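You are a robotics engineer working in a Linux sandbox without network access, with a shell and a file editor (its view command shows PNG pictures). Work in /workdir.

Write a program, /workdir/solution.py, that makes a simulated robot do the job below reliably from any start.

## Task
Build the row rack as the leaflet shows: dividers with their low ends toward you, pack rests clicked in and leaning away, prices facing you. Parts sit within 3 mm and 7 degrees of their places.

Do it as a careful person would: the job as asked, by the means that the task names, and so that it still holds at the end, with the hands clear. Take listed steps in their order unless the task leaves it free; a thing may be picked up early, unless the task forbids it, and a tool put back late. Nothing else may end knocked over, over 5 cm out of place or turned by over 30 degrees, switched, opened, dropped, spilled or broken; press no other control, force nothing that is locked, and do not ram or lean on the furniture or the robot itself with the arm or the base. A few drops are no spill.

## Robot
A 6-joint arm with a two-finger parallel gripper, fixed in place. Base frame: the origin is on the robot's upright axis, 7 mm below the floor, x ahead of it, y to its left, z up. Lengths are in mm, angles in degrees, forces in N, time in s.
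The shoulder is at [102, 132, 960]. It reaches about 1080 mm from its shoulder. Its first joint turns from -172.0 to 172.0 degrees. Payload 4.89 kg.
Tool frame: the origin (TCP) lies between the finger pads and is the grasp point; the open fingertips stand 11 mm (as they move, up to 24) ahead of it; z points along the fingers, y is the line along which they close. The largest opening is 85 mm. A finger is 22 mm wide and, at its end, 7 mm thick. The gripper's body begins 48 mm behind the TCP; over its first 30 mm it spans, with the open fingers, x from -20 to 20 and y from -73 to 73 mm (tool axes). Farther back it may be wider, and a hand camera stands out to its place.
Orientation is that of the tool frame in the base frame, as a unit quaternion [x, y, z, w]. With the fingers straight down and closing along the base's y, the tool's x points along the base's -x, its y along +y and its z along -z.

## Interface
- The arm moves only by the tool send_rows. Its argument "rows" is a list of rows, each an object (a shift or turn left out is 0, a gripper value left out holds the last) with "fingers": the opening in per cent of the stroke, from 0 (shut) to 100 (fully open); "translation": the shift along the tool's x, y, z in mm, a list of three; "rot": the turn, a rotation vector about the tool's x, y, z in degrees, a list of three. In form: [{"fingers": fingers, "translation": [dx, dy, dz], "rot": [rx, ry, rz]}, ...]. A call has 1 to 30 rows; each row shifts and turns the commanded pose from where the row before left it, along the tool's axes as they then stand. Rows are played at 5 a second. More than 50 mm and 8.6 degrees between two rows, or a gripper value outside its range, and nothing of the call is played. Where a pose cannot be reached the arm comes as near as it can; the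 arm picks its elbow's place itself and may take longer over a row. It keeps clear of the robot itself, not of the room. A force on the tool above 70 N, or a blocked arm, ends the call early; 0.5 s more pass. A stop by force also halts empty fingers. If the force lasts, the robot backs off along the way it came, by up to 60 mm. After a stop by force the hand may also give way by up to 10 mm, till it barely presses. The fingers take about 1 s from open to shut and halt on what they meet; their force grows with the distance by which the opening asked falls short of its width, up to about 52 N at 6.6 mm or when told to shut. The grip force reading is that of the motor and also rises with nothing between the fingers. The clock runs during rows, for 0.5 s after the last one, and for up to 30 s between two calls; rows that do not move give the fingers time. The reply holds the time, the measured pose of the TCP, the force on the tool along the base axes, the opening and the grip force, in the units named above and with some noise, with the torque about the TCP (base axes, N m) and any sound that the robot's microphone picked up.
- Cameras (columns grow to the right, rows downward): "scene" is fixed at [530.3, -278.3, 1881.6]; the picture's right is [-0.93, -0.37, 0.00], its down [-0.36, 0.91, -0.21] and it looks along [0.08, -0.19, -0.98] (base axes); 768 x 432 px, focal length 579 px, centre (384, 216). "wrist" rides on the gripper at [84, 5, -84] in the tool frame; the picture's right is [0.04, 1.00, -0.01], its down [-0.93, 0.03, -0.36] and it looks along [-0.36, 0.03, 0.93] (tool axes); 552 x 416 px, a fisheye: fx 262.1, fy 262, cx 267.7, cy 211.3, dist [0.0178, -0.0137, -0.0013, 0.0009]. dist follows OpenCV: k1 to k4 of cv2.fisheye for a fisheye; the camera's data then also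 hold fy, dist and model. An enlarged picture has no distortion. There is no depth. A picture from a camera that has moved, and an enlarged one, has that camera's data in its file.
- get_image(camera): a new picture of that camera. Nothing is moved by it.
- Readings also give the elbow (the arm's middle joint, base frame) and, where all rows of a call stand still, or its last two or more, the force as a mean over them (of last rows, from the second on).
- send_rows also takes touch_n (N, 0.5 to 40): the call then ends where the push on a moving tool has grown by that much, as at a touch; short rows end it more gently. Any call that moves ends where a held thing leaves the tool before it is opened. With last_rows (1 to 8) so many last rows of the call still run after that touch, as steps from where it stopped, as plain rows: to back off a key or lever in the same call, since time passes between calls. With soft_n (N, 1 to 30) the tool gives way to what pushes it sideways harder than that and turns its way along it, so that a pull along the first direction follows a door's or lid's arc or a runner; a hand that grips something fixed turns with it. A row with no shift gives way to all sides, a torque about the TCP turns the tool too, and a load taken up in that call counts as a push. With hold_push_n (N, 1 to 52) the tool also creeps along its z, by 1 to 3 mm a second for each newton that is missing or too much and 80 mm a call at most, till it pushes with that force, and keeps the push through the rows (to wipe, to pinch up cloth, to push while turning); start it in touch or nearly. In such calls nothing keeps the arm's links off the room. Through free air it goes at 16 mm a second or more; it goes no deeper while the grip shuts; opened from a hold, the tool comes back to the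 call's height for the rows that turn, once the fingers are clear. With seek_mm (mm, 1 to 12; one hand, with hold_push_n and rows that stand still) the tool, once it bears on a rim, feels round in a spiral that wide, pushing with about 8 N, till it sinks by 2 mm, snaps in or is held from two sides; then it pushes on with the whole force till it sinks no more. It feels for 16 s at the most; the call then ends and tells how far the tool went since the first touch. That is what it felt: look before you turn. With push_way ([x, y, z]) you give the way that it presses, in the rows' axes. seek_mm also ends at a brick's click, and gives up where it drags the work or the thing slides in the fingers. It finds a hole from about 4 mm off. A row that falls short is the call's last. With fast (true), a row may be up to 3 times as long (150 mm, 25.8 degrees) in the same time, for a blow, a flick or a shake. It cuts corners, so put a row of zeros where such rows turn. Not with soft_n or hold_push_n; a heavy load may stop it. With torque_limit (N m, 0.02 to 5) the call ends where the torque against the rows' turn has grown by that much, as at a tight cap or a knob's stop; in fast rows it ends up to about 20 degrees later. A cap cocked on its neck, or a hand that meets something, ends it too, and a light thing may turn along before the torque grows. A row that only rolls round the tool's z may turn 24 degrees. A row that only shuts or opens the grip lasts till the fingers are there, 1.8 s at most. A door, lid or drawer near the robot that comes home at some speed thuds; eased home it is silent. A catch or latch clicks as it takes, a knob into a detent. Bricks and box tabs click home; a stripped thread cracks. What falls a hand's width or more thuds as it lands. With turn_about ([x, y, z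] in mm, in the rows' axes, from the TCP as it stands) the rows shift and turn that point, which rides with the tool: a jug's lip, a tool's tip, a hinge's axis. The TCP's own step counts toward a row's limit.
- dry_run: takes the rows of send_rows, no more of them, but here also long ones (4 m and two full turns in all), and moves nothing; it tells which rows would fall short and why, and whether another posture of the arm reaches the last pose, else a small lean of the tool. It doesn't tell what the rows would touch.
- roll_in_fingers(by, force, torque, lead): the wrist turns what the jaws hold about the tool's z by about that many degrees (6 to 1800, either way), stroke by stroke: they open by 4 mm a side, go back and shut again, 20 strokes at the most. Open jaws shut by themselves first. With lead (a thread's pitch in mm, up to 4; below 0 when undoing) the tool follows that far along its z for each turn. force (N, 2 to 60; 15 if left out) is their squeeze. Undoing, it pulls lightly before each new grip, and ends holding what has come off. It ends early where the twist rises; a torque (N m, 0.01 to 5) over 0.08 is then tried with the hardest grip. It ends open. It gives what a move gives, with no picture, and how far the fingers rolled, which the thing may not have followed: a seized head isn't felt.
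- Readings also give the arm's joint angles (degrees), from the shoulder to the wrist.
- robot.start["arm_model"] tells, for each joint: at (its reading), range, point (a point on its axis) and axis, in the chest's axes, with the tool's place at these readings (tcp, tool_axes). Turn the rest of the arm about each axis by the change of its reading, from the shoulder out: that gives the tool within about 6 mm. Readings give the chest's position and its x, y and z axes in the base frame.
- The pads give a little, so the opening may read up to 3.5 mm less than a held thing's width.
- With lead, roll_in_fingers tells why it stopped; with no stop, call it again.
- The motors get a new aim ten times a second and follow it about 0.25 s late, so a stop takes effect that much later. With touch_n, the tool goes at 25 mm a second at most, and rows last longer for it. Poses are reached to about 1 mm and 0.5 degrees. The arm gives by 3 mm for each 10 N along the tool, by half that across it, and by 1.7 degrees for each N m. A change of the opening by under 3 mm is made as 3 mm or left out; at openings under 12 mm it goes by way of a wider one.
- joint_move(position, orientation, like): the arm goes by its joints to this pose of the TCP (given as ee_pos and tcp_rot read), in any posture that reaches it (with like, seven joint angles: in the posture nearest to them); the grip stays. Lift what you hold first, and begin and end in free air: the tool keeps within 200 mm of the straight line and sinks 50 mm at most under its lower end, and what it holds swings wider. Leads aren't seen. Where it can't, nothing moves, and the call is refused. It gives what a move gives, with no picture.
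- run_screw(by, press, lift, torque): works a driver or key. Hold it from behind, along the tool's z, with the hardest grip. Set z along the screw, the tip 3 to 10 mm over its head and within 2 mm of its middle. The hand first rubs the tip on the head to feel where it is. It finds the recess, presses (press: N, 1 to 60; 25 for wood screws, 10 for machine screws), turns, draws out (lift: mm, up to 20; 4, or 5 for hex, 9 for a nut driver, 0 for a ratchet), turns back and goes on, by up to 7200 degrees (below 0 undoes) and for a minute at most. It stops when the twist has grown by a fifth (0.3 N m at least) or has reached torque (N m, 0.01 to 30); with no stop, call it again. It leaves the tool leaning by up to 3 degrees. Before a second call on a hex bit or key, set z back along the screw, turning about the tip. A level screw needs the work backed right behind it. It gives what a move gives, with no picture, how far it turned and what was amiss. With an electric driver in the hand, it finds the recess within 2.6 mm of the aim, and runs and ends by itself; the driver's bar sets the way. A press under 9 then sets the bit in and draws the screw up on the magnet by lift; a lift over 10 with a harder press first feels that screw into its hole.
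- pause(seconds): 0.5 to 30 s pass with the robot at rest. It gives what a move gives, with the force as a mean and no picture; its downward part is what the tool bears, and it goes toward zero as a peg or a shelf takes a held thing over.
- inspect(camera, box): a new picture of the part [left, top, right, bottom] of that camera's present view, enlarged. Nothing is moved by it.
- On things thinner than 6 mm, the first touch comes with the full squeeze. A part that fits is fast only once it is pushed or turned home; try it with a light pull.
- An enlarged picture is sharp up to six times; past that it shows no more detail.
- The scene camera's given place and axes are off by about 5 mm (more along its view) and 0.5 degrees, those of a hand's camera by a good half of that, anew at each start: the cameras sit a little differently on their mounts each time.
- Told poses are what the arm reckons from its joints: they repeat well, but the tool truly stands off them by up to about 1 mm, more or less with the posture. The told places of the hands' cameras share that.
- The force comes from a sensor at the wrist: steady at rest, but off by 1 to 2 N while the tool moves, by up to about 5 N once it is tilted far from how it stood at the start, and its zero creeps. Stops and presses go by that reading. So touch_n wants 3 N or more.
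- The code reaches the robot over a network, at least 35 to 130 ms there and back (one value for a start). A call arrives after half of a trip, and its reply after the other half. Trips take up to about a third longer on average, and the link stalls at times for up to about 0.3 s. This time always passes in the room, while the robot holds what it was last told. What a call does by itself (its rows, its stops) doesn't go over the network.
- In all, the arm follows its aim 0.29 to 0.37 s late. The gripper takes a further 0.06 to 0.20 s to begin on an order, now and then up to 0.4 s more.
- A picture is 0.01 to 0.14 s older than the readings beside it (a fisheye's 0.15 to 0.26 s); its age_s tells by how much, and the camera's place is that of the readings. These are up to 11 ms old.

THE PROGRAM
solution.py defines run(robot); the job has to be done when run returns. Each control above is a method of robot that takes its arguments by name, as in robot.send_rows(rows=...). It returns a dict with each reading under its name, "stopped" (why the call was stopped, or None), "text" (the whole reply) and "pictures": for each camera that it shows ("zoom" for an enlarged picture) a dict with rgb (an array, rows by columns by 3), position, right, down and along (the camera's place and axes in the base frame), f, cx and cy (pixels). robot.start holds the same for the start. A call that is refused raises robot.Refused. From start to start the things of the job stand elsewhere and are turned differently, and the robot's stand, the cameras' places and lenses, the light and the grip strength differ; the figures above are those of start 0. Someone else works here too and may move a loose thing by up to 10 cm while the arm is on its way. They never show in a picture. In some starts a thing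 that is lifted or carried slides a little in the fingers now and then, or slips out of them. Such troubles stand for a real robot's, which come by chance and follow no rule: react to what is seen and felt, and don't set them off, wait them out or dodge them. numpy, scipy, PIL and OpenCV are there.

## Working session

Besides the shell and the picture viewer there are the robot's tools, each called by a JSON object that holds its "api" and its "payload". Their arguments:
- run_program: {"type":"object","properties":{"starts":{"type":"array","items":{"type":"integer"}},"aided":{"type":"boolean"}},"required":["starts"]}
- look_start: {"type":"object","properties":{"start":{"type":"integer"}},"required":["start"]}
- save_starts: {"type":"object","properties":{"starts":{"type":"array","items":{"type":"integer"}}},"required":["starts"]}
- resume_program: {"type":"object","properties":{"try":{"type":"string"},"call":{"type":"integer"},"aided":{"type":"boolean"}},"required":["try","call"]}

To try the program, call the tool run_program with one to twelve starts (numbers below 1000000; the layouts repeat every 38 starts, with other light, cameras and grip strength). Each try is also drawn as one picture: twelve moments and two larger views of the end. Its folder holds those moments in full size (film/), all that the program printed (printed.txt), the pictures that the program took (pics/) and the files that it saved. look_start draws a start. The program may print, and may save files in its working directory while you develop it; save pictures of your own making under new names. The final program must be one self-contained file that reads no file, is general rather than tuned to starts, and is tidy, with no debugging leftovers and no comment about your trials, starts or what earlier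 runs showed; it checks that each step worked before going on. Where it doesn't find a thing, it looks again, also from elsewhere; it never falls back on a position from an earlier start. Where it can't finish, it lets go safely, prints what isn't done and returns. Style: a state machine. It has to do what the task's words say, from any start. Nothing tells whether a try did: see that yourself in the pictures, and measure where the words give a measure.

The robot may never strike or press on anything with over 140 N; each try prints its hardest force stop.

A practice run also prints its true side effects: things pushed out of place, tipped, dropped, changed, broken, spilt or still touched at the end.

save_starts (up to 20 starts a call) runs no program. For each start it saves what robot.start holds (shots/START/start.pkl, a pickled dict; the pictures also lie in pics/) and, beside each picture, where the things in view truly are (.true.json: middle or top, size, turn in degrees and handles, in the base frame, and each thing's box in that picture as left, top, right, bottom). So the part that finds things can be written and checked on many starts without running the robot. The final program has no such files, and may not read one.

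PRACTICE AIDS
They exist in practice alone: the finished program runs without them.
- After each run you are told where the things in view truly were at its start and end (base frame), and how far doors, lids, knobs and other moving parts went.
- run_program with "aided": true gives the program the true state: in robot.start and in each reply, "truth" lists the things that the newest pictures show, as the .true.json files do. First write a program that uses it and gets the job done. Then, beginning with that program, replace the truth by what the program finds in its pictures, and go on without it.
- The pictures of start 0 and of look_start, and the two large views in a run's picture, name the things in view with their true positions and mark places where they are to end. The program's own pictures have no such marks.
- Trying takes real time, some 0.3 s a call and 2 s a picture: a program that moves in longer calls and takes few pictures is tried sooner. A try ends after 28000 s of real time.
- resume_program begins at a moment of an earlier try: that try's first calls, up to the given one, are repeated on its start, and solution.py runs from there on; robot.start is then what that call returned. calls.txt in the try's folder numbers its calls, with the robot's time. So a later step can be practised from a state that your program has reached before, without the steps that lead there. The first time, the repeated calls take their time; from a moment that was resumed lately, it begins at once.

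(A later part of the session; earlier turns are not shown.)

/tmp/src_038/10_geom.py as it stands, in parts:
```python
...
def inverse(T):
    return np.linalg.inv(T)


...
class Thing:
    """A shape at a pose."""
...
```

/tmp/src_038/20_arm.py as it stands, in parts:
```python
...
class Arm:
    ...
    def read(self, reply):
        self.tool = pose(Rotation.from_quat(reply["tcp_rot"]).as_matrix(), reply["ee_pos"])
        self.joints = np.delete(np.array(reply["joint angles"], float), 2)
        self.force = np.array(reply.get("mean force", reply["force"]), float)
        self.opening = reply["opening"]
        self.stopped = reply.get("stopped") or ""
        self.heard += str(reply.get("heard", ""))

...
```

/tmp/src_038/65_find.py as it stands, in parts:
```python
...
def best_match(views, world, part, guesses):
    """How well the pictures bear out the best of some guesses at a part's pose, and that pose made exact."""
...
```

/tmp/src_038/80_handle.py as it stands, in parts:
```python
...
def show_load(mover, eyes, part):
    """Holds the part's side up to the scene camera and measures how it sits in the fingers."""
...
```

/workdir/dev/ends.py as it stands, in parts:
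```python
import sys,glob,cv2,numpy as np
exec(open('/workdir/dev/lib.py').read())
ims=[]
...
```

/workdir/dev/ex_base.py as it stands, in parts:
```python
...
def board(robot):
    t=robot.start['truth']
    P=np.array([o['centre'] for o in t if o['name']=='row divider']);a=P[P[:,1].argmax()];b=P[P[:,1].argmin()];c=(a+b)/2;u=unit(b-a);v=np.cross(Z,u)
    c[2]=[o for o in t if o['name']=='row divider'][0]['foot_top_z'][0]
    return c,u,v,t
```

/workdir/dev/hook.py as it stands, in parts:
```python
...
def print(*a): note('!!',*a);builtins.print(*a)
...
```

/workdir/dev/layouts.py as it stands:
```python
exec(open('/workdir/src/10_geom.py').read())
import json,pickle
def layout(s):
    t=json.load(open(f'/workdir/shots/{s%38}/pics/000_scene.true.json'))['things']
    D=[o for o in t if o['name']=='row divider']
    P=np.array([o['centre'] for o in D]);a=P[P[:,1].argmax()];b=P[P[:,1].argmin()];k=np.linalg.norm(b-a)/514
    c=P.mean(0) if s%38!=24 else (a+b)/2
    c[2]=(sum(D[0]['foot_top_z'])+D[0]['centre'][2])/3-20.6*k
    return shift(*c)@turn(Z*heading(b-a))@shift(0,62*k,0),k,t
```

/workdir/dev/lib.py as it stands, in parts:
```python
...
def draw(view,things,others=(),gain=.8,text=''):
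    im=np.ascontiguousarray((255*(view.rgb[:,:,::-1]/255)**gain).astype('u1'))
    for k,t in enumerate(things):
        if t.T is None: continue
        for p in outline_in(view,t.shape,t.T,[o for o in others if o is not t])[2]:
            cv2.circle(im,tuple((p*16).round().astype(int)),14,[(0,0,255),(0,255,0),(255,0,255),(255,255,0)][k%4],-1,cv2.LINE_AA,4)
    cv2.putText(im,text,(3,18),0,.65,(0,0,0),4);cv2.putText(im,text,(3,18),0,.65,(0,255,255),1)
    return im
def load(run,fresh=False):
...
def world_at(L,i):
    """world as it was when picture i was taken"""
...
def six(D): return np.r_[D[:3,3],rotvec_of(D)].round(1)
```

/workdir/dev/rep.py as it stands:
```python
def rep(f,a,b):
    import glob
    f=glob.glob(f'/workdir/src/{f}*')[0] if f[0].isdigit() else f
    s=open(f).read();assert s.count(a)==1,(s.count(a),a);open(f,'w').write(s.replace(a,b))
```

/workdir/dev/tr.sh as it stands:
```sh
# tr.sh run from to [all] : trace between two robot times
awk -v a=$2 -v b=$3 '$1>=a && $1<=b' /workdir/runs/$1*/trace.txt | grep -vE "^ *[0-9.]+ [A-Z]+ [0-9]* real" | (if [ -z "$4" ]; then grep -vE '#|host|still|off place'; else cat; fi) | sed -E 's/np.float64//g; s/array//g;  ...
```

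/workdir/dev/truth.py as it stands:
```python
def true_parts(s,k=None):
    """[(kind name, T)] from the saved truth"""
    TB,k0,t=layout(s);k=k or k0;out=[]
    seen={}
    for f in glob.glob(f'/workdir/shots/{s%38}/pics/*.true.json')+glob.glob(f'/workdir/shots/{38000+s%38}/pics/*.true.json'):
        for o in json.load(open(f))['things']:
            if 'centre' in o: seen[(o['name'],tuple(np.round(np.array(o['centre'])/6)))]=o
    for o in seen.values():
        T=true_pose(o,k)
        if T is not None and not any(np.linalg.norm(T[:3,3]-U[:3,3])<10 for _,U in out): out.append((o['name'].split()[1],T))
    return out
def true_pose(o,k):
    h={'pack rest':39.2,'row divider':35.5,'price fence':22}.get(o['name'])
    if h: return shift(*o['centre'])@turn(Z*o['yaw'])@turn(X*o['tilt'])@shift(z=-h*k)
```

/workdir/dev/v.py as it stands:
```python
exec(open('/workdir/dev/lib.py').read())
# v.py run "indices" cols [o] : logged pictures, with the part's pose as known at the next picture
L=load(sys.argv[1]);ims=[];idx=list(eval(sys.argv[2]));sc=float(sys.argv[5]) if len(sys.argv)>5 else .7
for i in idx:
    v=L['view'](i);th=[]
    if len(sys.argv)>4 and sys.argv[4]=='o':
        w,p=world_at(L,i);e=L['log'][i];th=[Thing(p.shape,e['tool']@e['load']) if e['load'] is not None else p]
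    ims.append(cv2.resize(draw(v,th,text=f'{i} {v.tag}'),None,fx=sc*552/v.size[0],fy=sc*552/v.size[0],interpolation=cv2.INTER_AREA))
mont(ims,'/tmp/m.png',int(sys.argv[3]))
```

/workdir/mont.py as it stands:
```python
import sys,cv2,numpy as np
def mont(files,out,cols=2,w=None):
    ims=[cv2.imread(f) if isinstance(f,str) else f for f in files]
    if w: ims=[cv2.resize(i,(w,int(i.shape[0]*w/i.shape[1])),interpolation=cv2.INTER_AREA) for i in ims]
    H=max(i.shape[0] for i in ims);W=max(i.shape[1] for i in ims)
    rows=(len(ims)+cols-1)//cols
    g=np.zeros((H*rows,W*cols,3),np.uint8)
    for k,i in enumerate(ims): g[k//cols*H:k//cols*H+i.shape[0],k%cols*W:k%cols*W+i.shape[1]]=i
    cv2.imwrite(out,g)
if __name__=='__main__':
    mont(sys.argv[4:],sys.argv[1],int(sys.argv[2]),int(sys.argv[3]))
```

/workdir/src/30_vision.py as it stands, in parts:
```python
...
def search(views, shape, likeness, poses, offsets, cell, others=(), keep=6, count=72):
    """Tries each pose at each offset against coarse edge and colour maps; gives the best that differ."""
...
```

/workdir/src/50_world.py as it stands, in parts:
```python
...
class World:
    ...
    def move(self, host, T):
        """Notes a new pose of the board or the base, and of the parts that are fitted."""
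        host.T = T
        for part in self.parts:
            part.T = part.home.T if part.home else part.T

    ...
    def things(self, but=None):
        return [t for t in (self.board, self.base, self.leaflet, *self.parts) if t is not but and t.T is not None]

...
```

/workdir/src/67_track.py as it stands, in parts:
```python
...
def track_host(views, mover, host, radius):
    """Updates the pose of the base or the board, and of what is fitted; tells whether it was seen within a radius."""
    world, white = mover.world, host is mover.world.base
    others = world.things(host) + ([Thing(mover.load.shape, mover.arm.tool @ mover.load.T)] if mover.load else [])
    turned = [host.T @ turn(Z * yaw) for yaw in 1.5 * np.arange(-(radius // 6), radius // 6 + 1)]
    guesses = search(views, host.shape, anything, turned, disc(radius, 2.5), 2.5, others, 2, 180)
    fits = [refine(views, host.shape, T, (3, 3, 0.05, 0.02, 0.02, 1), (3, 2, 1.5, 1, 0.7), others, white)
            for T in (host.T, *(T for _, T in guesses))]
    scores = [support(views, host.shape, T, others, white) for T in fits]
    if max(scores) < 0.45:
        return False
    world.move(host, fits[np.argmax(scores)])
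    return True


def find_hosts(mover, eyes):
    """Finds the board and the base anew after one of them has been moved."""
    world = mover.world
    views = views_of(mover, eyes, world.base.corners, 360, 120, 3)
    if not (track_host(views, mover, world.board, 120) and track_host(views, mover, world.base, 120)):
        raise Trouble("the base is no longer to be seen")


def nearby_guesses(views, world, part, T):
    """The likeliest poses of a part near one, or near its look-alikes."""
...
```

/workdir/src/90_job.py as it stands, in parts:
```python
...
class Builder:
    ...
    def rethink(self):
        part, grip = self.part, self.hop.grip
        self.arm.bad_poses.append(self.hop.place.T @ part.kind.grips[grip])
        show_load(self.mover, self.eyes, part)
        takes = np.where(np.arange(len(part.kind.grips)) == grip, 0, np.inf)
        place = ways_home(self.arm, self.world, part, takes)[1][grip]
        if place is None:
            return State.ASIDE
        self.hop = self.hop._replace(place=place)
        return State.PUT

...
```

View /tmp/m.png

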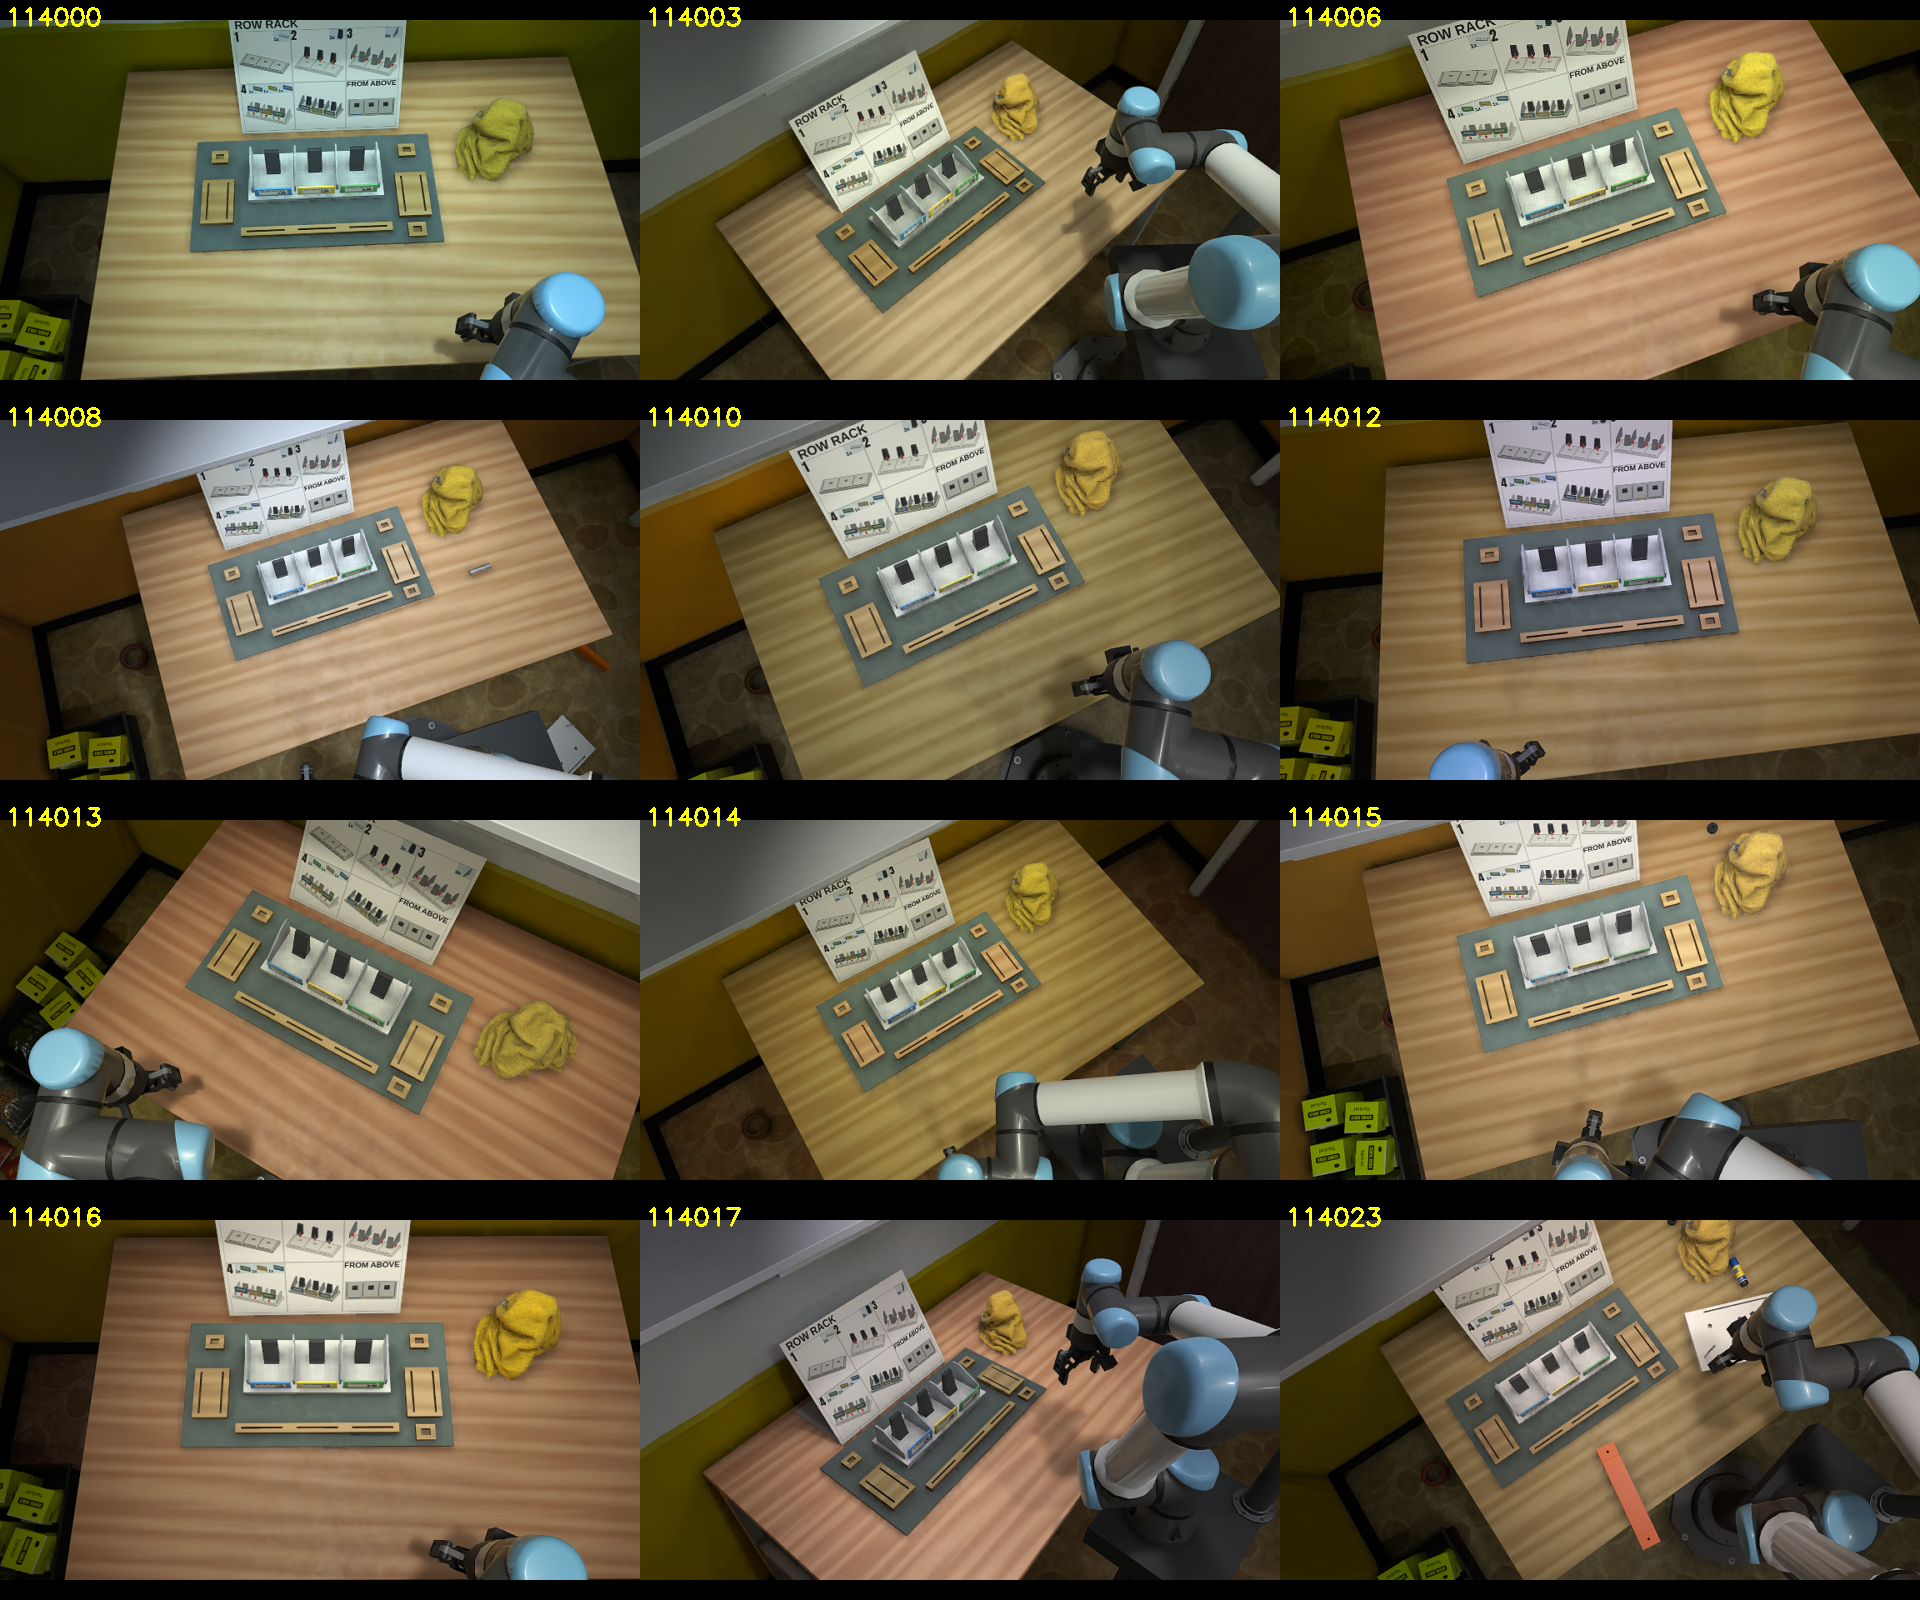

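```bash
cd /workdir && sh dev/tr.sh 039_start114015 1690 1990 a | cut -c1-150 | grep -v "{'touch_n': 8}.*o [0-9.]* *$" | head -90
```

```text
1693.4 match 0.78 [252, 253, 254] [-214.1 -40.6 30.1 69.2 69.5 -68.5] 
1693.4 price True
1693.4 off place [-0.3 -0.6 0. -0.5 0.3 0.3]
1693.4 plan 8 grip 2 w 4 cost 0 tilt 50 -> home [-103. -53. -10.] tilt 40 0.7s
1700.3 still True 255 0.94
1703.4 #997 12 {'touch_n': 6} [-0.1 -0.3 -0.2] F [-0.5 -1.6 2.7] o 16.3 
1704.8 #998 1 [ 0.1 -0.3 -0.2] F [-0.4 -1.9 2.8] o 4.0 
1706.6 #999 4 {'touch_n': 15} [-0. -0.5 17.6] F [-0.6 -1.8 1.9] o 4.0 
1706.6 took [-0.4 0. 0.1 0. -0.1 0. ]
1714.2 host True [256] [0.92 0.92 0.94] [ 7.9 0.1 -0. -0. -0. -0.2]
1715.7 #1004 3 [-0.2 -0. 31.6] F [ 0. -1.1 1.2] o 4.0 
1718.7 #1006 11 {'touch_n': 6} [-1. 0.6 10.1] F [ 1.1 -1. 2.1] o 4.0 st 4: the force on the tool ch 
1721.0 #1008 11 {'touch_n': 6} [ 0.8 -1.2 13.3] F [ 0.2 -1.5 2.2] o 4.0 st 3: the force on the tool ch 
1721.0 lower False [ 0.9 -1.2 13.3 0. -0.1 -0. ]
1723.1 #1009 7 [ 0.9 -1.5 53. ] F [ 0.3 -1.3 0.8] o 4.0 
1723.1 !! PUT: the fence did not go in
1727.5 load 0.78 257 in tool [ 1.8 -0. 1.5 -0. 2.2 0.1]
1727.5 load 0.89 258 in tool [ 0.8 0.1 2. -0.1 2.2 0.1]
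1732.3 host True [259] [0.87 0.7 0.87] [ 0. -0.2 -0. -0. -0. -0. ]
1733.7 #1017 3 [ 0. 0. 32.4] F [ 0.2 -1.2 1.8] o 4.0 
1736.8 #1019 11 {'touch_n': 6} [-0.2 0.1 10.4] F [-0.1 -1.7 1.9] o 4.0 st 5: the force on the tool ch 
1739.1 #1021 11 {'touch_n': 6} [ 0.3 -0.6 10.2] F [ 0. -1.4 2.2] o 4.0 st 4: the force on the tool ch 
1741.6 #1023 11 {'touch_n': 6} [ 0.4 0.7 10.5] F [ 0.2 -1.2 1.9] o 4.0 st 4: the force on the tool ch 
1743.8 #1025 11 {'touch_n': 6} [-0.2 -0.1 10.5] F [ 0.1 -1.6 2.8] o 4.0 st 4: the force on the tool ch 
1746.1 #1027 11 {'touch_n': 6} [-0.3 -0.2 10.1] F [-0.1 -1.2 2.5] o 4.0 st 4: the force on the tool ch 
1748.6 #1029 11 {'touch_n': 6} [-0.6 0.1 10.5] F [ 0. -0.8 2.3] o 4.0 st 5: the force on the tool ch 
1765.9 #1030 5 {'hold_push_n': 9, 'seek_mm': 3} [-2.5 1.2 9.8] F [ 0.3 -1.4 9.3] o 4.0 
1765.9 lower False [-2.2 0.7 9.9 -0.2 -0.3 -1.5]
1767.7 #1031 6 [-1.8 0.5 46.8] F [-0.3 -1. 1.2] o 4.0 
1767.7 !! PUT: the fence did not go in
1772.6 load 0.77 260 in tool [ 1.2 -0. -1. 0. 0.6 0. ]
1772.6 load 0.88 261 in tool [ 0.6 -0. -0.9 0. 0.6 0. ]
1777.5 host True [262] [0.82 0.78 0.83] [ 2.4 0.1 -0. -0. -0. 0. ]
1778.9 #1039 3 [-0.4 0.5 32.2] F [-0.1 -1.4 1.7] o 4.0 
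1782.0 #1041 11 {'touch_n': 6} [-0.7 0.2 11.1] F [ 0.1 -1.5 2. ] o 4.0 st 4: the force on the tool ch 
1784.2 #1043 11 {'touch_n': 6} [ 0.5 -0.8 11.6] F [ 0.4 -1.4 2.2] o 4.0 st 4: the force on the tool ch 
1786.4 #1045 11 {'touch_n': 6} [-0. 0.3 11.5] F [ 0.1 -1.1 1.7] o 4.0 st 4: the force on the tool ch 
1788.5 #1047 11 {'touch_n': 6} [ 0.7 0.1 11.5] F [ 0.3 -1.2 3.2] o 4.0 st 4: the force on the tool ch 
1790.7 #1049 11 {'touch_n': 6} [-1. -0.2 11.6] F [ 0.4 -1.1 2.6] o 4.0 st 4: the force on the tool ch 
1792.9 #1051 11 {'touch_n': 6} [-0.2 0.6 11.2] F [ 0.4 -1.5 2.8] o 4.0 st 4: the force on the tool ch 
1810.2 #1052 5 {'hold_push_n': 9, 'seek_mm': 3} [-1.2 0. 10.6] F [ 1.2 -1.5 9.3] o 4.0 
1810.2 lower False [-0.9 0.8 10.7 0.6 -0.3 1.2]
1812.1 #1053 6 [-1.8 -2.6 46.9] F [ 0.4 -1.6 0.9] o 4.0 
1812.1 !! PUT: the fence did not go in
1816.7 load 0.78 263 in tool [-0.2 -0. 5.4 0. 2. 0. ]
1816.7 load 0.88 264 in tool [-1.1 -0. 5.7 -0. 2. -0. ]
1822.1 host True [265] [0.95 0.95 0.95] [-9.1 -0.4 -0. 0. -0. -0.2]
1823.5 #1061 3 [-0.3 0. 34.8] F [ 0.3 -1.5 1.1] o 4.0 
1826.6 #1063 12 {'touch_n': 6} [-1.1 0.4 13.5] F [-0.2 -1.5 1.8] o 4.0 st 4: the force on the tool ch 
1828.8 #1065 12 {'touch_n': 6} [ 0.2 -1.4 13.3] F [-0.3 -1.4 2. ] o 4.0 st 4: the force on the tool ch 
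1831.0 #1067 12 {'touch_n': 6} [ 0.6 1. 13.4] F [ 0.2 -1.4 1.8] o 4.0 st 4: the force on the tool ch 
1833.2 #1069 12 {'touch_n': 6} [ 0.2 0.6 13.2] F [ 0. -1.2 1.5] o 4.0 st 4: the force on the tool ch 
1835.5 #1071 12 {'touch_n': 6} [-0.9 -0.1 13.1] F [-0.2 -1.1 2. ] o 4.0 st 5: the force on the tool ch 
1837.7 #1073 12 {'touch_n': 6} [ 0.1 -0.4 13.1] F [ 0. -1.2 2.3] o 4.0 st 4: the force on the tool ch 
1854.9 #1074 5 {'hold_push_n': 9, 'seek_mm': 3} [-2.3 -0.6 11.8] F [ 0.7 -1.6 9. ] o 4.0 
1854.9 lower False [-2.3 -0.4 11.8 0.6 -0. -1.5]
1856.7 #1075 6 [-3.9 -1.6 48.4] F [ 0.3 -1.3 0.9] o 4.0 
1856.7 !! PUT: the fence did not go in
1859.9 load 0.77 266 in tool [-0.6 -0. -0.3 0. -2.2 0.1]
1859.9 load 0.91 267 in tool [-1.6 -0. -0.1 0. -2.2 0. ]
1868.4 host False [268] [0.37 0.39 0.38] [ 0. 0. 0. -0. 0. 0.]
1881.1 host True [269, 270, 271] [0.6 0.85 0.6 ] [ 9.3 -0.2 0. 0. -0. 0.1]
1881.1 host True [269, 270, 271] [0.68 0.85 0.68] [-9.6 0.1 0. -0. -0. -0. ]
1881.1 !! PUT: the place has been moved
1900.5 #1094 30 {'touch_n': 4} F [-0.8 -2.4 3.4] o 4.0 st 14: the force on the tool c 
1913.3 match 0.86 [272, 273, 274] [ 139.3 -228.4 19.1 100.9 41.5 -101.1] 
1913.3 price True
1913.3 plan 7 grip 86 w 4 cost 23 tilt 50 -> home [-103. -53. -10.] tilt 40 0.7s
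1919.9 still True 275 0.87
1923.2 #1109 13 {'touch_n': 6} [ 0.2 0.8 -0.3] F [ 0.2 -2.3 2.8] o 15.7 
1924.6 #1110 1 [ 0.2 0.8 -0.3] F [ 0.2 -2.3 2.9] o 4.0 
1926.4 #1111 4 {'touch_n': 15} [ 0.6 0.7 17.5] F [-0.1 -2.7 1.6] o 4.0 
1926.4 took [ 0.2 0. -0.7 0. -0.2 0. ]
1934.0 host True [276] [0.88 0.88 0.74] [-1.4 -0. -0. -0. -0. -0.1]
1935.4 #1116 3 [ 0.9 0.5 31.6] F [-0.1 -1.7 1.6] o 4.0 
1939.5 #1118 11 {'touch_n': 6} [ 0.7 0.3 -0.9] F [ 0.1 -1.7 2.4] o 4.0 st 9: the force on the tool ch 
1939.5 lower True [ 0.9 0.2 -0.7 -0.2 -0.2 0.1]
1940.7 #1119 1 [ 0.7 0.3 -0.9] F [ 0.1 -1.2 1.9] o 16.0 
1942.7 #1120 6 [ 0.8 0.4 39. ] F [ 0.1 -1.2 1. ] o 16.0 
1953.2 match 0.94 [277, 278, 279] [-101.7 -44.7 -10.3 -0.1 0.1 1.5] 
1953.2 price True
1953.2 host True [277, 278, 279] [0.9 0.9 0.37] [ 0.4 0.8 0. -0. 0. 0.1]
1953.2 off place [ 0.2 -0.2 -0.3 -0.1 0. 0.2]
1962.4 match 0.93 [280, 281, 282] [ 120.8 -146.6 -14.2 -0.8 -0.1 0. ] 
1962.4 price True
1962.4 plan 0 grip 12 w 4 cost 0 tilt 1 -> home [ 0. -53. -10.] tilt 0 0.9s
1973.9 still True 283 0.88
1977.2 #1143 13 {'touch_n': 6} [ 0.1 -0.5 0.5] F [-0.4 0.6 1.6] o 16.3 
1978.5 #1144 1 [ 0.1 -0. 0.7] F [0.6 1. 1.4] o 4.0 
1980.2 #1145 4 {'touch_n': 15} [ 0.1 -0.7 18.5] F [-0.8 0.3 0.3] o 4.0 
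```

```bash
cd /workdir && sh dev/tr.sh 039_start114013 485 560 a | cut -c1-150; python dev/v.py 039_start114015 "256,257,258,259,262,268" 3
```

```text
 487.7 match 0.93 [99, 100, 101] [ 19.9 -232.2 -5.4 98. 56.1 40.2] 
 487.7 off place [ 0.1 1.3 0.9 -0.5 -0.1 0.3]
 487.7 plan 8 grip 33 w 35 cost 14 tilt 56 -> stop [ 244. -160. -15.] tilt 53 1.1s
 496.6 still True 102 0.87
 500.1 #343 13 {'touch_n': 6} [-0.3 -0.1 0.6] F [-1.2 2. 0.1] o 47.1 
 501.4 #344 1 [-0.3 -0.1 0.7] F [-1.2 2. 0.3] o 35.6 
 503.2 #345 4 {'touch_n': 15} [-0.3 -0.2 18.5] F [-2.3 2.6 -0.6] o 35.6 
 503.2 took [-0.7 0. 0.2 0. -0.2 0. ]
 511.2 host True [103] [0.93 0.93 0.13] [ 0.3 -0. -0. 0. 0. -0. ]
 511.2 load 0.84 104 in tool [ 1.3 -0.1 1.3 0. 0.7 -0. ]
 513.0 #351 3 [ 0.2 -0.5 32.6] F [0.5 2.5 0.8] o 35.6 
 514.7 #352 5 {'touch_n': 8} [ 0.1 -0.5 15.1] F [0.4 3. 1.3] o 35.6 
 516.0 #353 11 {'touch_n': 6} [ 0.4 -0.7 13.2] F [0.7 2.3 1.8] o 35.6 st 4: the force on the tool ch 
 516.0 lower False [-0.5 0.5 13.3 -0.2 0.1 -0.1]
 518.0 #354 6 [ 0.3 -0.6 52.6] F [0.5 2.9 0.6] o 35.6 
 518.0 !! PUT: the pack rest did not go in
 523.1 load 0.89 105 in tool [ 1.6 -0. 4. 0. -1.3 -0. ]
 523.1 load 0.79 106 in tool [-0.1 0. 3.1 0. -1.2 -0. ]
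 529.5 host True [107] [0.92 0.21 0.92] [-0.3 -0. -0. -0. 0. 0. ]
 529.5 load 0.81 108 in tool [-0.1 0. 2.7 -0. -0.1 0. ]
 531.2 #363 3 [-0.5 -0.5 32.3] F [0.6 2.7 0.5] o 35.6 
 532.9 #364 5 {'touch_n': 8} [-0.7 -0.4 14.7] F [-0.1 2.1 0.3] o 35.6 
 534.2 #365 11 {'touch_n': 6} [-0.7 -0.4 13. ] F [0.8 2.4 1.3] o 35.6 st 4: the force on the tool ch 
 534.2 lower False [ 0.8 0.1 13.1 -0.3 -0.1 0. ]
 536.1 #366 6 [-1. -0.4 52.8] F [0.5 3.1 0.7] o 35.6 
 536.1 !! PUT: the pack rest did not go in
 541.3 load 0.91 109 in tool [ 0.6 -0. 5.1 0. -2.1 -0. ]
 541.3 load 0.84 110 in tool [-0.9 -0.1 4.1 0. -2.1 -0. ]
 546.9 host True [111] [0.93 0.28 0.5 ] [ 0.2 -0.4 -0. 0. 0. 0. ]
 546.9 load 0.82 112 in tool [ 0.5 0.1 -0.4 -0. 1.3 0. ]
 548.7 #375 3 [-0.2 0.2 32.3] F [0.7 2.1 0.6] o 35.6 
 550.4 #376 5 {'touch_n': 8} [-0.1 0.1 14.3] F [-0.2 1.9 1.1] o 35.6 
 551.7 #377 11 {'touch_n': 6} [-0.4 -0.5 10.7] F [0.1 2.3 0.6] o 35.6 st 4: the force on the tool ch 
 552.6 #378 1 {'touch_n': 8} [-0.4 -0.2 14.6] F [0.3 2.4 0.4] o 35.6 
 554.1 #379 11 {'touch_n': 6} [ 0.1 -1. 10. ] F [0.3 1.9 0.8] o 35.6 st 5: the force on the tool ch 
 555.3 #380 2 {'touch_n': 8} [ 0.4 1.5 15. ] F [-0.1 2.6 1.2] o 35.6 
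 556.8 #381 11 {'touch_n': 6} [ 0.2 1.1 11.7] F [0.5 1.7 2.4] o 35.6 st 5: the force on the tool ch 
 557.7 #382 1 {'touch_n': 8} [ 0.7 0.2 13.5] F [0.3 2.1 0.2] o 35.6 
 559.0 #383 11 {'touch_n': 6} [ 0.8 0.2 11. ] F [0.1 2.6 1.4] o 35.6 st 4: the force on the tool ch 
 559.9 #384 1 {'touch_n': 8} [-0.7 0.4 14.3] F [0.3 1.7 0. ] o 35.6 
```

View /tmp/m.png

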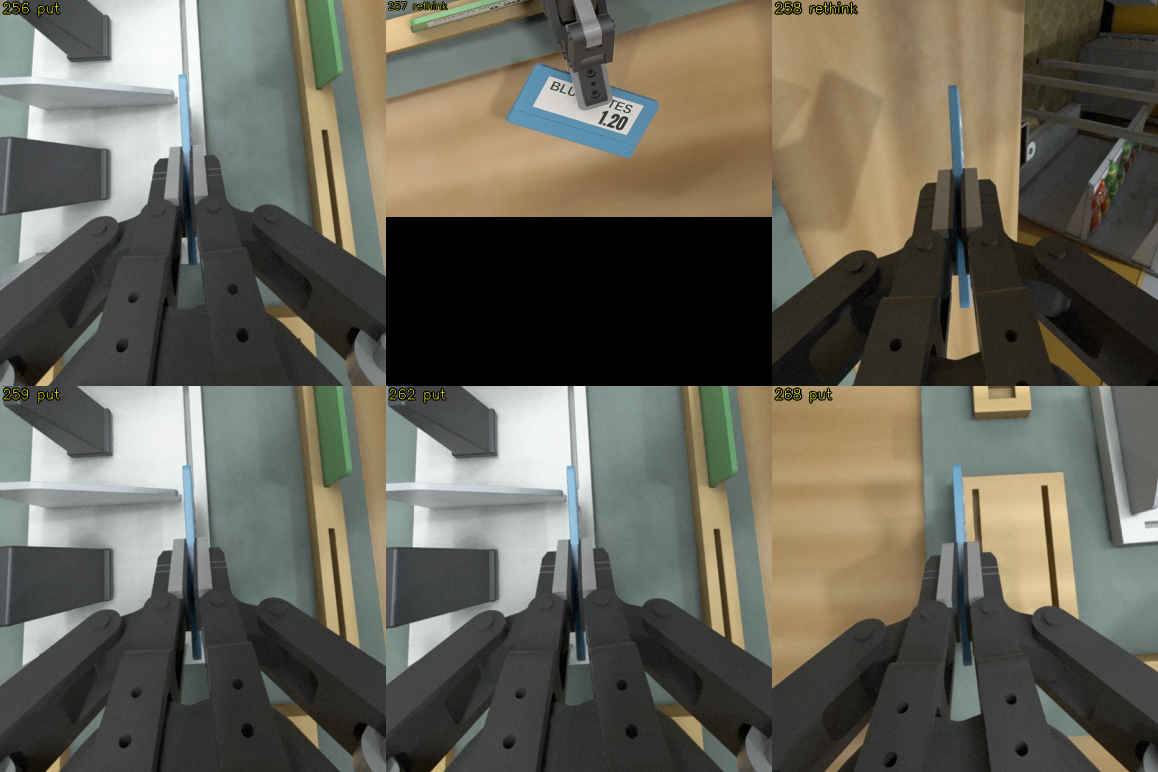

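```bash
cd /workdir && python - <<'EOF'
import glob,re,numpy as np
n=0
for f in sorted(glob.glob('runs/03[3-9]*/trace.txt')):
    for l in open(f):
        m=re.search(r'(\S+)\s+host (\w+) \[([^\]]*)\] \[([^\]]*)\] \[([^\]]*)\]',l)
        if m:
            n+=1;d=np.array(m[5].split(),float)
            if np.hypot(*d[:2])>2 or m[2]=='False': print(f[5:21],m[1],m[2],m[3],'|',m[4],'|',d[[0,1,5]])
print(n)
EOF
```

```text
033_start76009/t 2750.4 True 447 | 0.95 0.95 0.95 | [-7.6 -0.4 -0.1]
033_start76009/t 2799.6 True 450 | 0.48 0.69 0.33 | [ 7.7  7.9 -0.1]
033_start76009/t 2907.7 True 464 | 0.2  0.42 0.95 | [-12.1  -7.9   0. ]
033_start76009/t 3056.6 True 481 | 0.88 0.9  0.91 | [ 5.5 -0.4  0.1]
033_start76009/t 3175.9 True 495 | 0.35 0.68 0.96 | [ 7.  -0.2 -0.1]
033_start76020/t 246.6 True 57 | 0.8  0.51 0.8  | [-0.2  3.7 -0.1]
033_start76020/t 362.0 True 72 | 0.7  0.72 0.66 | [-0.3 -3.   0.2]
033_start76020/t 1700.1 True 269 | 0.77 0.15 0.5  | [ 0.2 -2.4 -0. ]
033_start76020/t 1719.2 True 272 | 0.81 0.25 0.81 | [ 0.8 -2.7 -0.4]
033_start76020/t 1739.5 True 275 | 0.38 0.3  0.79 | [-8.   3.9  0.3]
033_start76023/t 646.6 True 113, 114, 115 | 0.52 0.06 0.6  | [  1.3 -11.8  -2.4]
033_start76023/t 661.3 True 117 | 0.56 0.97 0.69 | [0.3 6.7 0.5]
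033_start76036/t 165.3 True 44 | 0.88 0.34 0.29 | [ 0.4 -2.2  0.2]
033_start76036/t 704.8 True 129, 128, 130 | 0.91 0.91 0.38 | [ 2.  -2.1 -0.2]
033_start76036/t 1252.4 True 211 | 0.88 0.65 0.64 | [-1.4  2.3 -0.2]
033_start76036/t 1639.5 True 274 | 0.96 0.96 0.56 | [ 2.3  0.6 -0.1]
033_start76037/t 239.9 True 53, 52, 54 | 0.98 0.98 0.58 | [ 2.4  0.4 -0.3]
033_start76037/t 385.8 True 72, 73, 74 | 0.98 0.98 0.55 | [ 2.6 -4.1 -0.4]
037_start76007/t 1265.8 True 242, 243, 244 | 0.86 0.87 0.57 | [ 0.3 -6.1 -0.7]
037_start76007/t 1680.1 True 287, 288, 289 | 0.88 0.88 0.53 | [-0.9  4.6  0.6]
037_start76020/t 243.4 True 68 | 0.82 0.5  0.81 | [-0.3  3.5 -0. ]
037_start76020/t 449.8 True 95, 96, 97 | 0.84 0.85 0.6  | [ 0.1 -4.1  0. ]
037_start76020/t 449.8 True 95, 96, 97 | 0.97 0.98 0.69 | [ 1.5 -8.2  3.2]
037_start76020/t 790.5 True 138 | 0.77 0.34 0.78 | [ 0.2  2.3 -0.2]
037_start76020/t 1759.2 True 271, 269, 270 | 0.36 0.95 0.64 | [-1.1 -6.3  1. ]
037_start76020/t 1917.7 True 296, 298, 297 | 0.88 0.88 0.89 | [ 1.1 -1.8  0. ]
037_start76020/t 2075.8 True 319 | 0.71 0.84 0.76 | [-1.4 -4.   0. ]
037_start76020/t 2436.8 True 367 | 0.93 0.93 0.51 | [-4.9 -1.7  0.4]
037_start76020/t 2981.6 True 446 | 0.83 0.84 0.55 | [-2.4 -1.6  0.4]
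037_start76023/t 992.0 True 167, 165, 166 | 0.37 0.94 0.67 | [-1.2 -7.9 -1.3]
037_start76023/t 1437.3 True 230 | 0.94 0.29 0.94 | [ 0.1 -2.2 -0.3]
037_start76027/t 930.8 True 164, 163, 162 | 0.98 0.98 0.76 | [ 1.5 -4.1 -1.1]
037_start76027/t 1301.4 True 219, 220, 221 | 0.94 0.94 0.56 | [ 0.5 -2.  -1.3]
037_start76036/t 230.9 True 68 | 0.84 0.31 0.31 | [ 0.2 -2.2  0.1]
037_start76037/t 1490.3 True 238, 239, 237 | 0.47 0.65 0.49 | [-2.1  3.8  0.8]
038_start114001/ 779.5 True 144 | 0.92 0.56 0.18 | [ 2.3 -4.4  0.2]
038_start114002/ 990.8 True 166, 164, 165 | 0.25 0.63 0.31 | [ 3.4 -5.3 -0.1]
038_start114002/ 1028.6 True 171 | 0.92 0.93 0.42 | [ 2.4  0.2 -0.3]
038_start114002/ 1053.5 True 174, 172, 173 | 0.88 0.87 0.4  | [ 1.7 -1.1  0.4]
038_start114005/ 489.8 True 98, 99, 100 | 0.97 0.97 0.52 | [-0.7 -2.1  0.4]
038_start114007/ 1404.8 True 233, 234, 235 | 0.43 0.85 0.61 | [  2.3 -11.3   4.5]
038_start114007/ 2142.8 True 330, 331, 332 | 0.45 0.86 0.47 | [2.4 6.  1.6]
038_start114009/ 1611.9 True 328 | 0.78 0.79 0.74 | [ 2.5  0.5 -0.2]
038_start114018/ 244.8 True 68 | 0.89 0.3  0.54 | [ 1.1 -2.   0. ]
038_start114030/ 955.9 True 163, 162, 164 | 0.54 0.94 0.27 | [ 1.5  3.8 -1.1]
038_start114036/ 620.1 True 107 | 0.95 0.95 0.69 | [1.3 1.6 0.1]
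038_start114036/ 864.4 True 127 | 0.94 0.29 0.32 | [2.  0.8 0. ]
039_start114000/ 253.8 True 70 | 0.86 0.39 0.52 | [ 1.2 -1.9 -0. ]
039_start114003/ 1231.7 True 209 | 0.94 0.94 0.78 | [ 1.6 -3.6  2.1]
039_start114010/ 943.2 True 160 | 0.96 0.54 0.69 | [ 2.4 -3.1 -0.4]
039_start114012/ 987.0 True 153, 151, 152 | 0.88 0.88 0.58 | [ 1.6 -1.4  0.7]
039_start114015/ 1666.7 True 251 | 0.93 0.93 0.71 | [0.1 2.  0.1]
039_start114015/ 1714.2 True 256 | 0.92 0.92 0.94 | [ 7.9  0.1 -0.2]
039_start114015/ 1777.5 True 262 | 0.82 0.78 0.83 | [2.4 0.1 0. ]
039_start114015/ 1822.1 True 265 | 0.95 0.95 0.95 | [-9.1 -0.4 -0.2]
039_start114015/ 1868.4 False 268 | 0.37 0.39 0.38 | [0. 0. 0.]
039_start114015/ 1881.1 True 269, 270, 271 | 0.6  0.85 0.6  | [ 9.3 -0.2  0.1]
039_start114015/ 1881.1 True 269, 270, 271 | 0.68 0.85 0.68 | [-9.6  0.1 -0. ]
039_start114015/ 2083.4 True 296, 297, 298 | 0.88 0.88 0.63 | [0.6 2.3 0.1]
039_start114016/ 240.8 True 68 | 0.83 0.43 0.32 | [ 0.3 -2.7 -0. ]
039_start114023/ 852.9 True 150 | 0.95 0.95 0.46 | [ 1.1 -2.2  0.1]
1330
```

```bash
cd /workdir && cat > /tmp/e4.py <<'EOF'
exec(open('dev/rep.py').read())
rep('67','''    world.move(host, fits[np.argmax(scores)])
''','''    clearly_moved = max(scores) > scores[0] + 0.06   # a picture may show none of the edges that fix it lengthwise
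    world.move(host, fits[np.argmax(scores) if clearly_moved else 0])
''')
rep('90','''        show_load(self.mover, self.eyes, part)
        takes =''','''        if self.misses > 1:
            find_hosts(self.mover, self.eyes)
        show_load(self.mover, self.eyes, part)
        takes =''')
EOF
python /tmp/e4.py; sh dev/tr.sh 039_start114012 760 1300 | cut -c1-150 | grep -v "match 0.[0-5]" | head -60; cat dev/drop.py
```

```text
 772.4 took [ 0.1 0. 0.3 0. -0. 0. ]
 777.9 !! PUT: the part slipped out of the fingers
 786.1 match 0.91 [131, 132, 133] [ 10.1 -249.7 -4.3 83.9 83.1 57.9] 
 786.1 plan 7 grip 31 w 35 cost 13 tilt 48 -> stop [ 242. -158. -15.] tilt 61 0.6s
 801.6 took [0.2 0. 0.5 0. 0. 0. ]
 810.3 load 0.92 136 in tool [-0.7 0.1 0.8 0. 1. 0. ]
 832.8 lower True [-0.5 1.6 0.8 -0.7 0. 0.2]
 847.1 match 0.94 [137, 138, 139] [ 243.2 -159.2 -14.8 0. 0.4 -179.5] 
 847.1 plan 0 grip 648 w 35 cost 0 tilt 0 -> home [-105. 19. -10.] tilt 0 0.2s
 861.5 took [-0.2 0. -0.2 0. 0.2 0. ]
 870.8 load 0.86 142 in tool [-1.2 0.1 0.6 0. -0.3 -0. ]
 879.6 lower True [ 0.2 0. 1.9 -0.1 -0.1 0. ]
 888.8 click True
 902.2 match 0.89 [143, 144, 145] [-103.2 19.5 -9.4 -0.1 0.1 0.1] 
 912.6 match 0.94 [146, 147, 148] [-264.6 -64.3 -12.7 0. -0.1 -90.1] 
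 912.6 plan 11 grip 15 w 4 cost 0 tilt 0 -> home [-157. 3. -10.] tilt 0 1.3s
 931.1 took [-0.5 0. 0.8 0. -0.1 0. ]
 968.7 lower True [-2.4 -1. 2.9 -0.2 -2. 0.6]
 987.0 match 0.89 [151, 152, 153] [-154.6 0.5 -9.5 0.5 0.2 90.5] 
1000.1 match 0.94 [154, 155, 156] [-215.4 -63.9 -13.3 0.3 0. -90. ] 
1000.1 plan 0 grip 14 w 4 cost 0 tilt 0 -> home [ 52. 3. -10.] tilt 0 0.7s
1014.8 took [ 0.4 0. 0.6 0. -0.2 0. ]
1027.4 lower False [ 1.2 -0.4 25.2 0.1 0.1 0.2]
1029.6 !! PUT: the divider did not go in
1034.1 load 0.92 159 in tool [-3.9 0.1 16.1 -0.1 -3.8 -0. ]
1034.1 load 0.94 160 in tool [-3.4 0. 17. -0.2 -3.8 -0.1]
1050.2 lower True [ 1.7 0. 5. -0.1 -0.5 -0. ]
1064.4 match 0.94 [162, 163, 164] [159.6 4. -9.8 -2. -3.1 90.6] 
1075.5 match 0.97 [165, 166, 167] [217.9 -65.4 -13.9 -0.3 0.3 -90.2] 
1075.5 plan 0 grip 15 w 4 cost 0 tilt 0 -> home [-52. 3. -10.] tilt 0 0.9s
1087.8 took [-0. 0. 0. 0. 0.1 0. ]
1103.2 lower True [-0.4 0.2 0.4 0.1 0. -0. ]
1118.6 match 0.92 [170, 171, 172] [-49.4 2.2 -10. -2.4 -2.7 90.6] 
1133.5 match 0.96 [173, 174, 175] [267.5 -65.5 -14.1 -0.4 -0.1 -90.1] 
1133.5 plan 0 grip 165 w 4 cost 0 tilt 0 -> home [ 52. 3. -10.] tilt 0 0.8s
1147.7 took [-0.2 0. -0.3 0. 0.1 0. ]
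1163.2 lower True [ 0.3 -0.1 0.4 -0.1 -0.1 -0.1]
1178.3 match 0.91 [178, 179, 180] [ 54.9 2.7 -10.1 -2.4 -2.6 90.6] 
1190.6 match 0.96 [181, 182, 183] [ 1.3 -149. -14.2 -0.1 -0.2 -0.1] 
1190.6 price True
1190.6 plan 0 grip 12 w 4 cost 0 tilt 0 -> home [-105. -54. -10.] tilt 0 0.8s
1208.1 took [ 0.4 0. 0.5 0. -0.2 0. ]
1222.9 lower True [-0.2 0.1 -0. -0.1 0. 0.1]
1235.8 match 0.97 [186, 187, 188] [-101.6 -56.7 -9.4 -3.2 -0.2 0.6] 
1235.8 price True
1246.6 match 0.80 [189, 190, 191] [ 124.5 -151.7 -17.6 -5.9 -0.3 -0.1] 
1246.6 price True
1246.6 !! PLAN: there is no way to take the fence home
1256.5 match 0.97 [192, 193, 194] [ 124.5 -149.5 -14.3 -0.1 1.1 179.8] 
1256.5 price True
1256.5 plan 0 grip 12 w 4 cost 0 tilt 1 -> home [ 0. -54. -10.] tilt 0 0.9s
1272.0 took [ 0.2 0. -0.1 0. -0.2 0. ]
1286.4 lower True [ 0.3 0.5 -0.1 0.1 -0.1 0. ]

RNG=[None];DROPPED=set()
_follow=Arm.follow
def _f(self,poses,opening=None,settle=2,**o):
    b=B[0]
    if RNG[0] is None: RNG[0]=np.random.default_rng(int(np.sum(b.eyes.lenses['scene']['rgb'])))
    if TAG[0]=='put' and settle==3 and b.mover.load and id(b.part) not in DROPPED:
        DROPPED.add(id(b.part))
        if RNG[0].random()<(0.2 if b.part.kind.name=='pack rest' else 0.35):
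            n=RNG[0].integers(1,len(poses)+1);_follow(self,poses[:n],None,0);self.grip(self.opening+10);note('DROP at',brd(self.tool@b.mover.load.T),n,len(poses));self.send([STILL]*3)
            raise Dropped('dropped on purpose')
    return _follow(self,poses,opening,settle,**o)
Arm.follow=_f
```

```bash
cd /workdir && cat > /tmp/t_f.py <<'EOF'
exec(open('/workdir/dev/lib.py').read())
ims=[]
for run,i in (('039_start114012',189),('039_start114013',154)):
    L=load(run);w,p=world_at(L,i);V=[L['view'](j) for j in range(i,i+3)];B=inverse(w.board.T)
    print('guess',six(B@p.T));t0=time.time()
    g=nearby_guesses(V,w,p,p.T);print([six(B@T) for T in g]);m=best_match(V,w,p,g);print(m.score,six(B@m.T),time.time()-t0)
    T=world_at(L,i+(6 if i==189 else 7))[0].parts[w.parts.index(p)].T;r=best_match(V,w,p,[T]);print('true',r.score,six(B@r.T))
    ims+=[draw(v,[Thing(p.shape,m.T),Thing(p.shape,r.T)],w.things(p)) for v in V]
mont(ims,'/tmp/m.png',3)
EOF
python /tmp/t_f.py
```

```text
guess [ 125.3 -150.6  -19.5   -3.2   -0.    -0. ]
[array([ 125.3, -150.6,  -19.5,   -3.2,   -0. ,   -0. ]), array([ 125. , -159.4,  -12.8,  -14.3,    2.1,    0.1]), array([ 124.2, -148.9,  -19.5,   -3.2,   -0. ,   -0. ]), array([ 125. , -141.2,  -25.3,    1.3,   -6.6,   -4.2])]
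0.8006525197452705 [ 124.5 -151.7  -17.6   -5.9   -0.3   -0.1] 1.1869359016418457
true 0.9099723919332243 [ 124.6 -150.   -14.4    0.3    2.1  179.8]
guess [   0.7 -148.3  -20.6    7.4   -0.1   -0.1]
[array([   0.7, -148.3,  -20.6,    7.4,   -0.1,   -0.1]), array([   2. , -153.4,  -14.8,   -0.4,   -2. ,    0.1]), array([   4.4, -141.3,  -14.3,    9.4,   -8.1,   -3.6]), array([  -9.4, -154.2,  -14.7,   -2.3,    5.7,   -0.4])]
0.8335506536655622 [   0.8 -153.7  -17.5   -6.8    0.1    0.1] 1.163156509399414
true 0.933936410378009 [   1.1 -150.8  -14.5   -0.2   -0.5  179.9]
```

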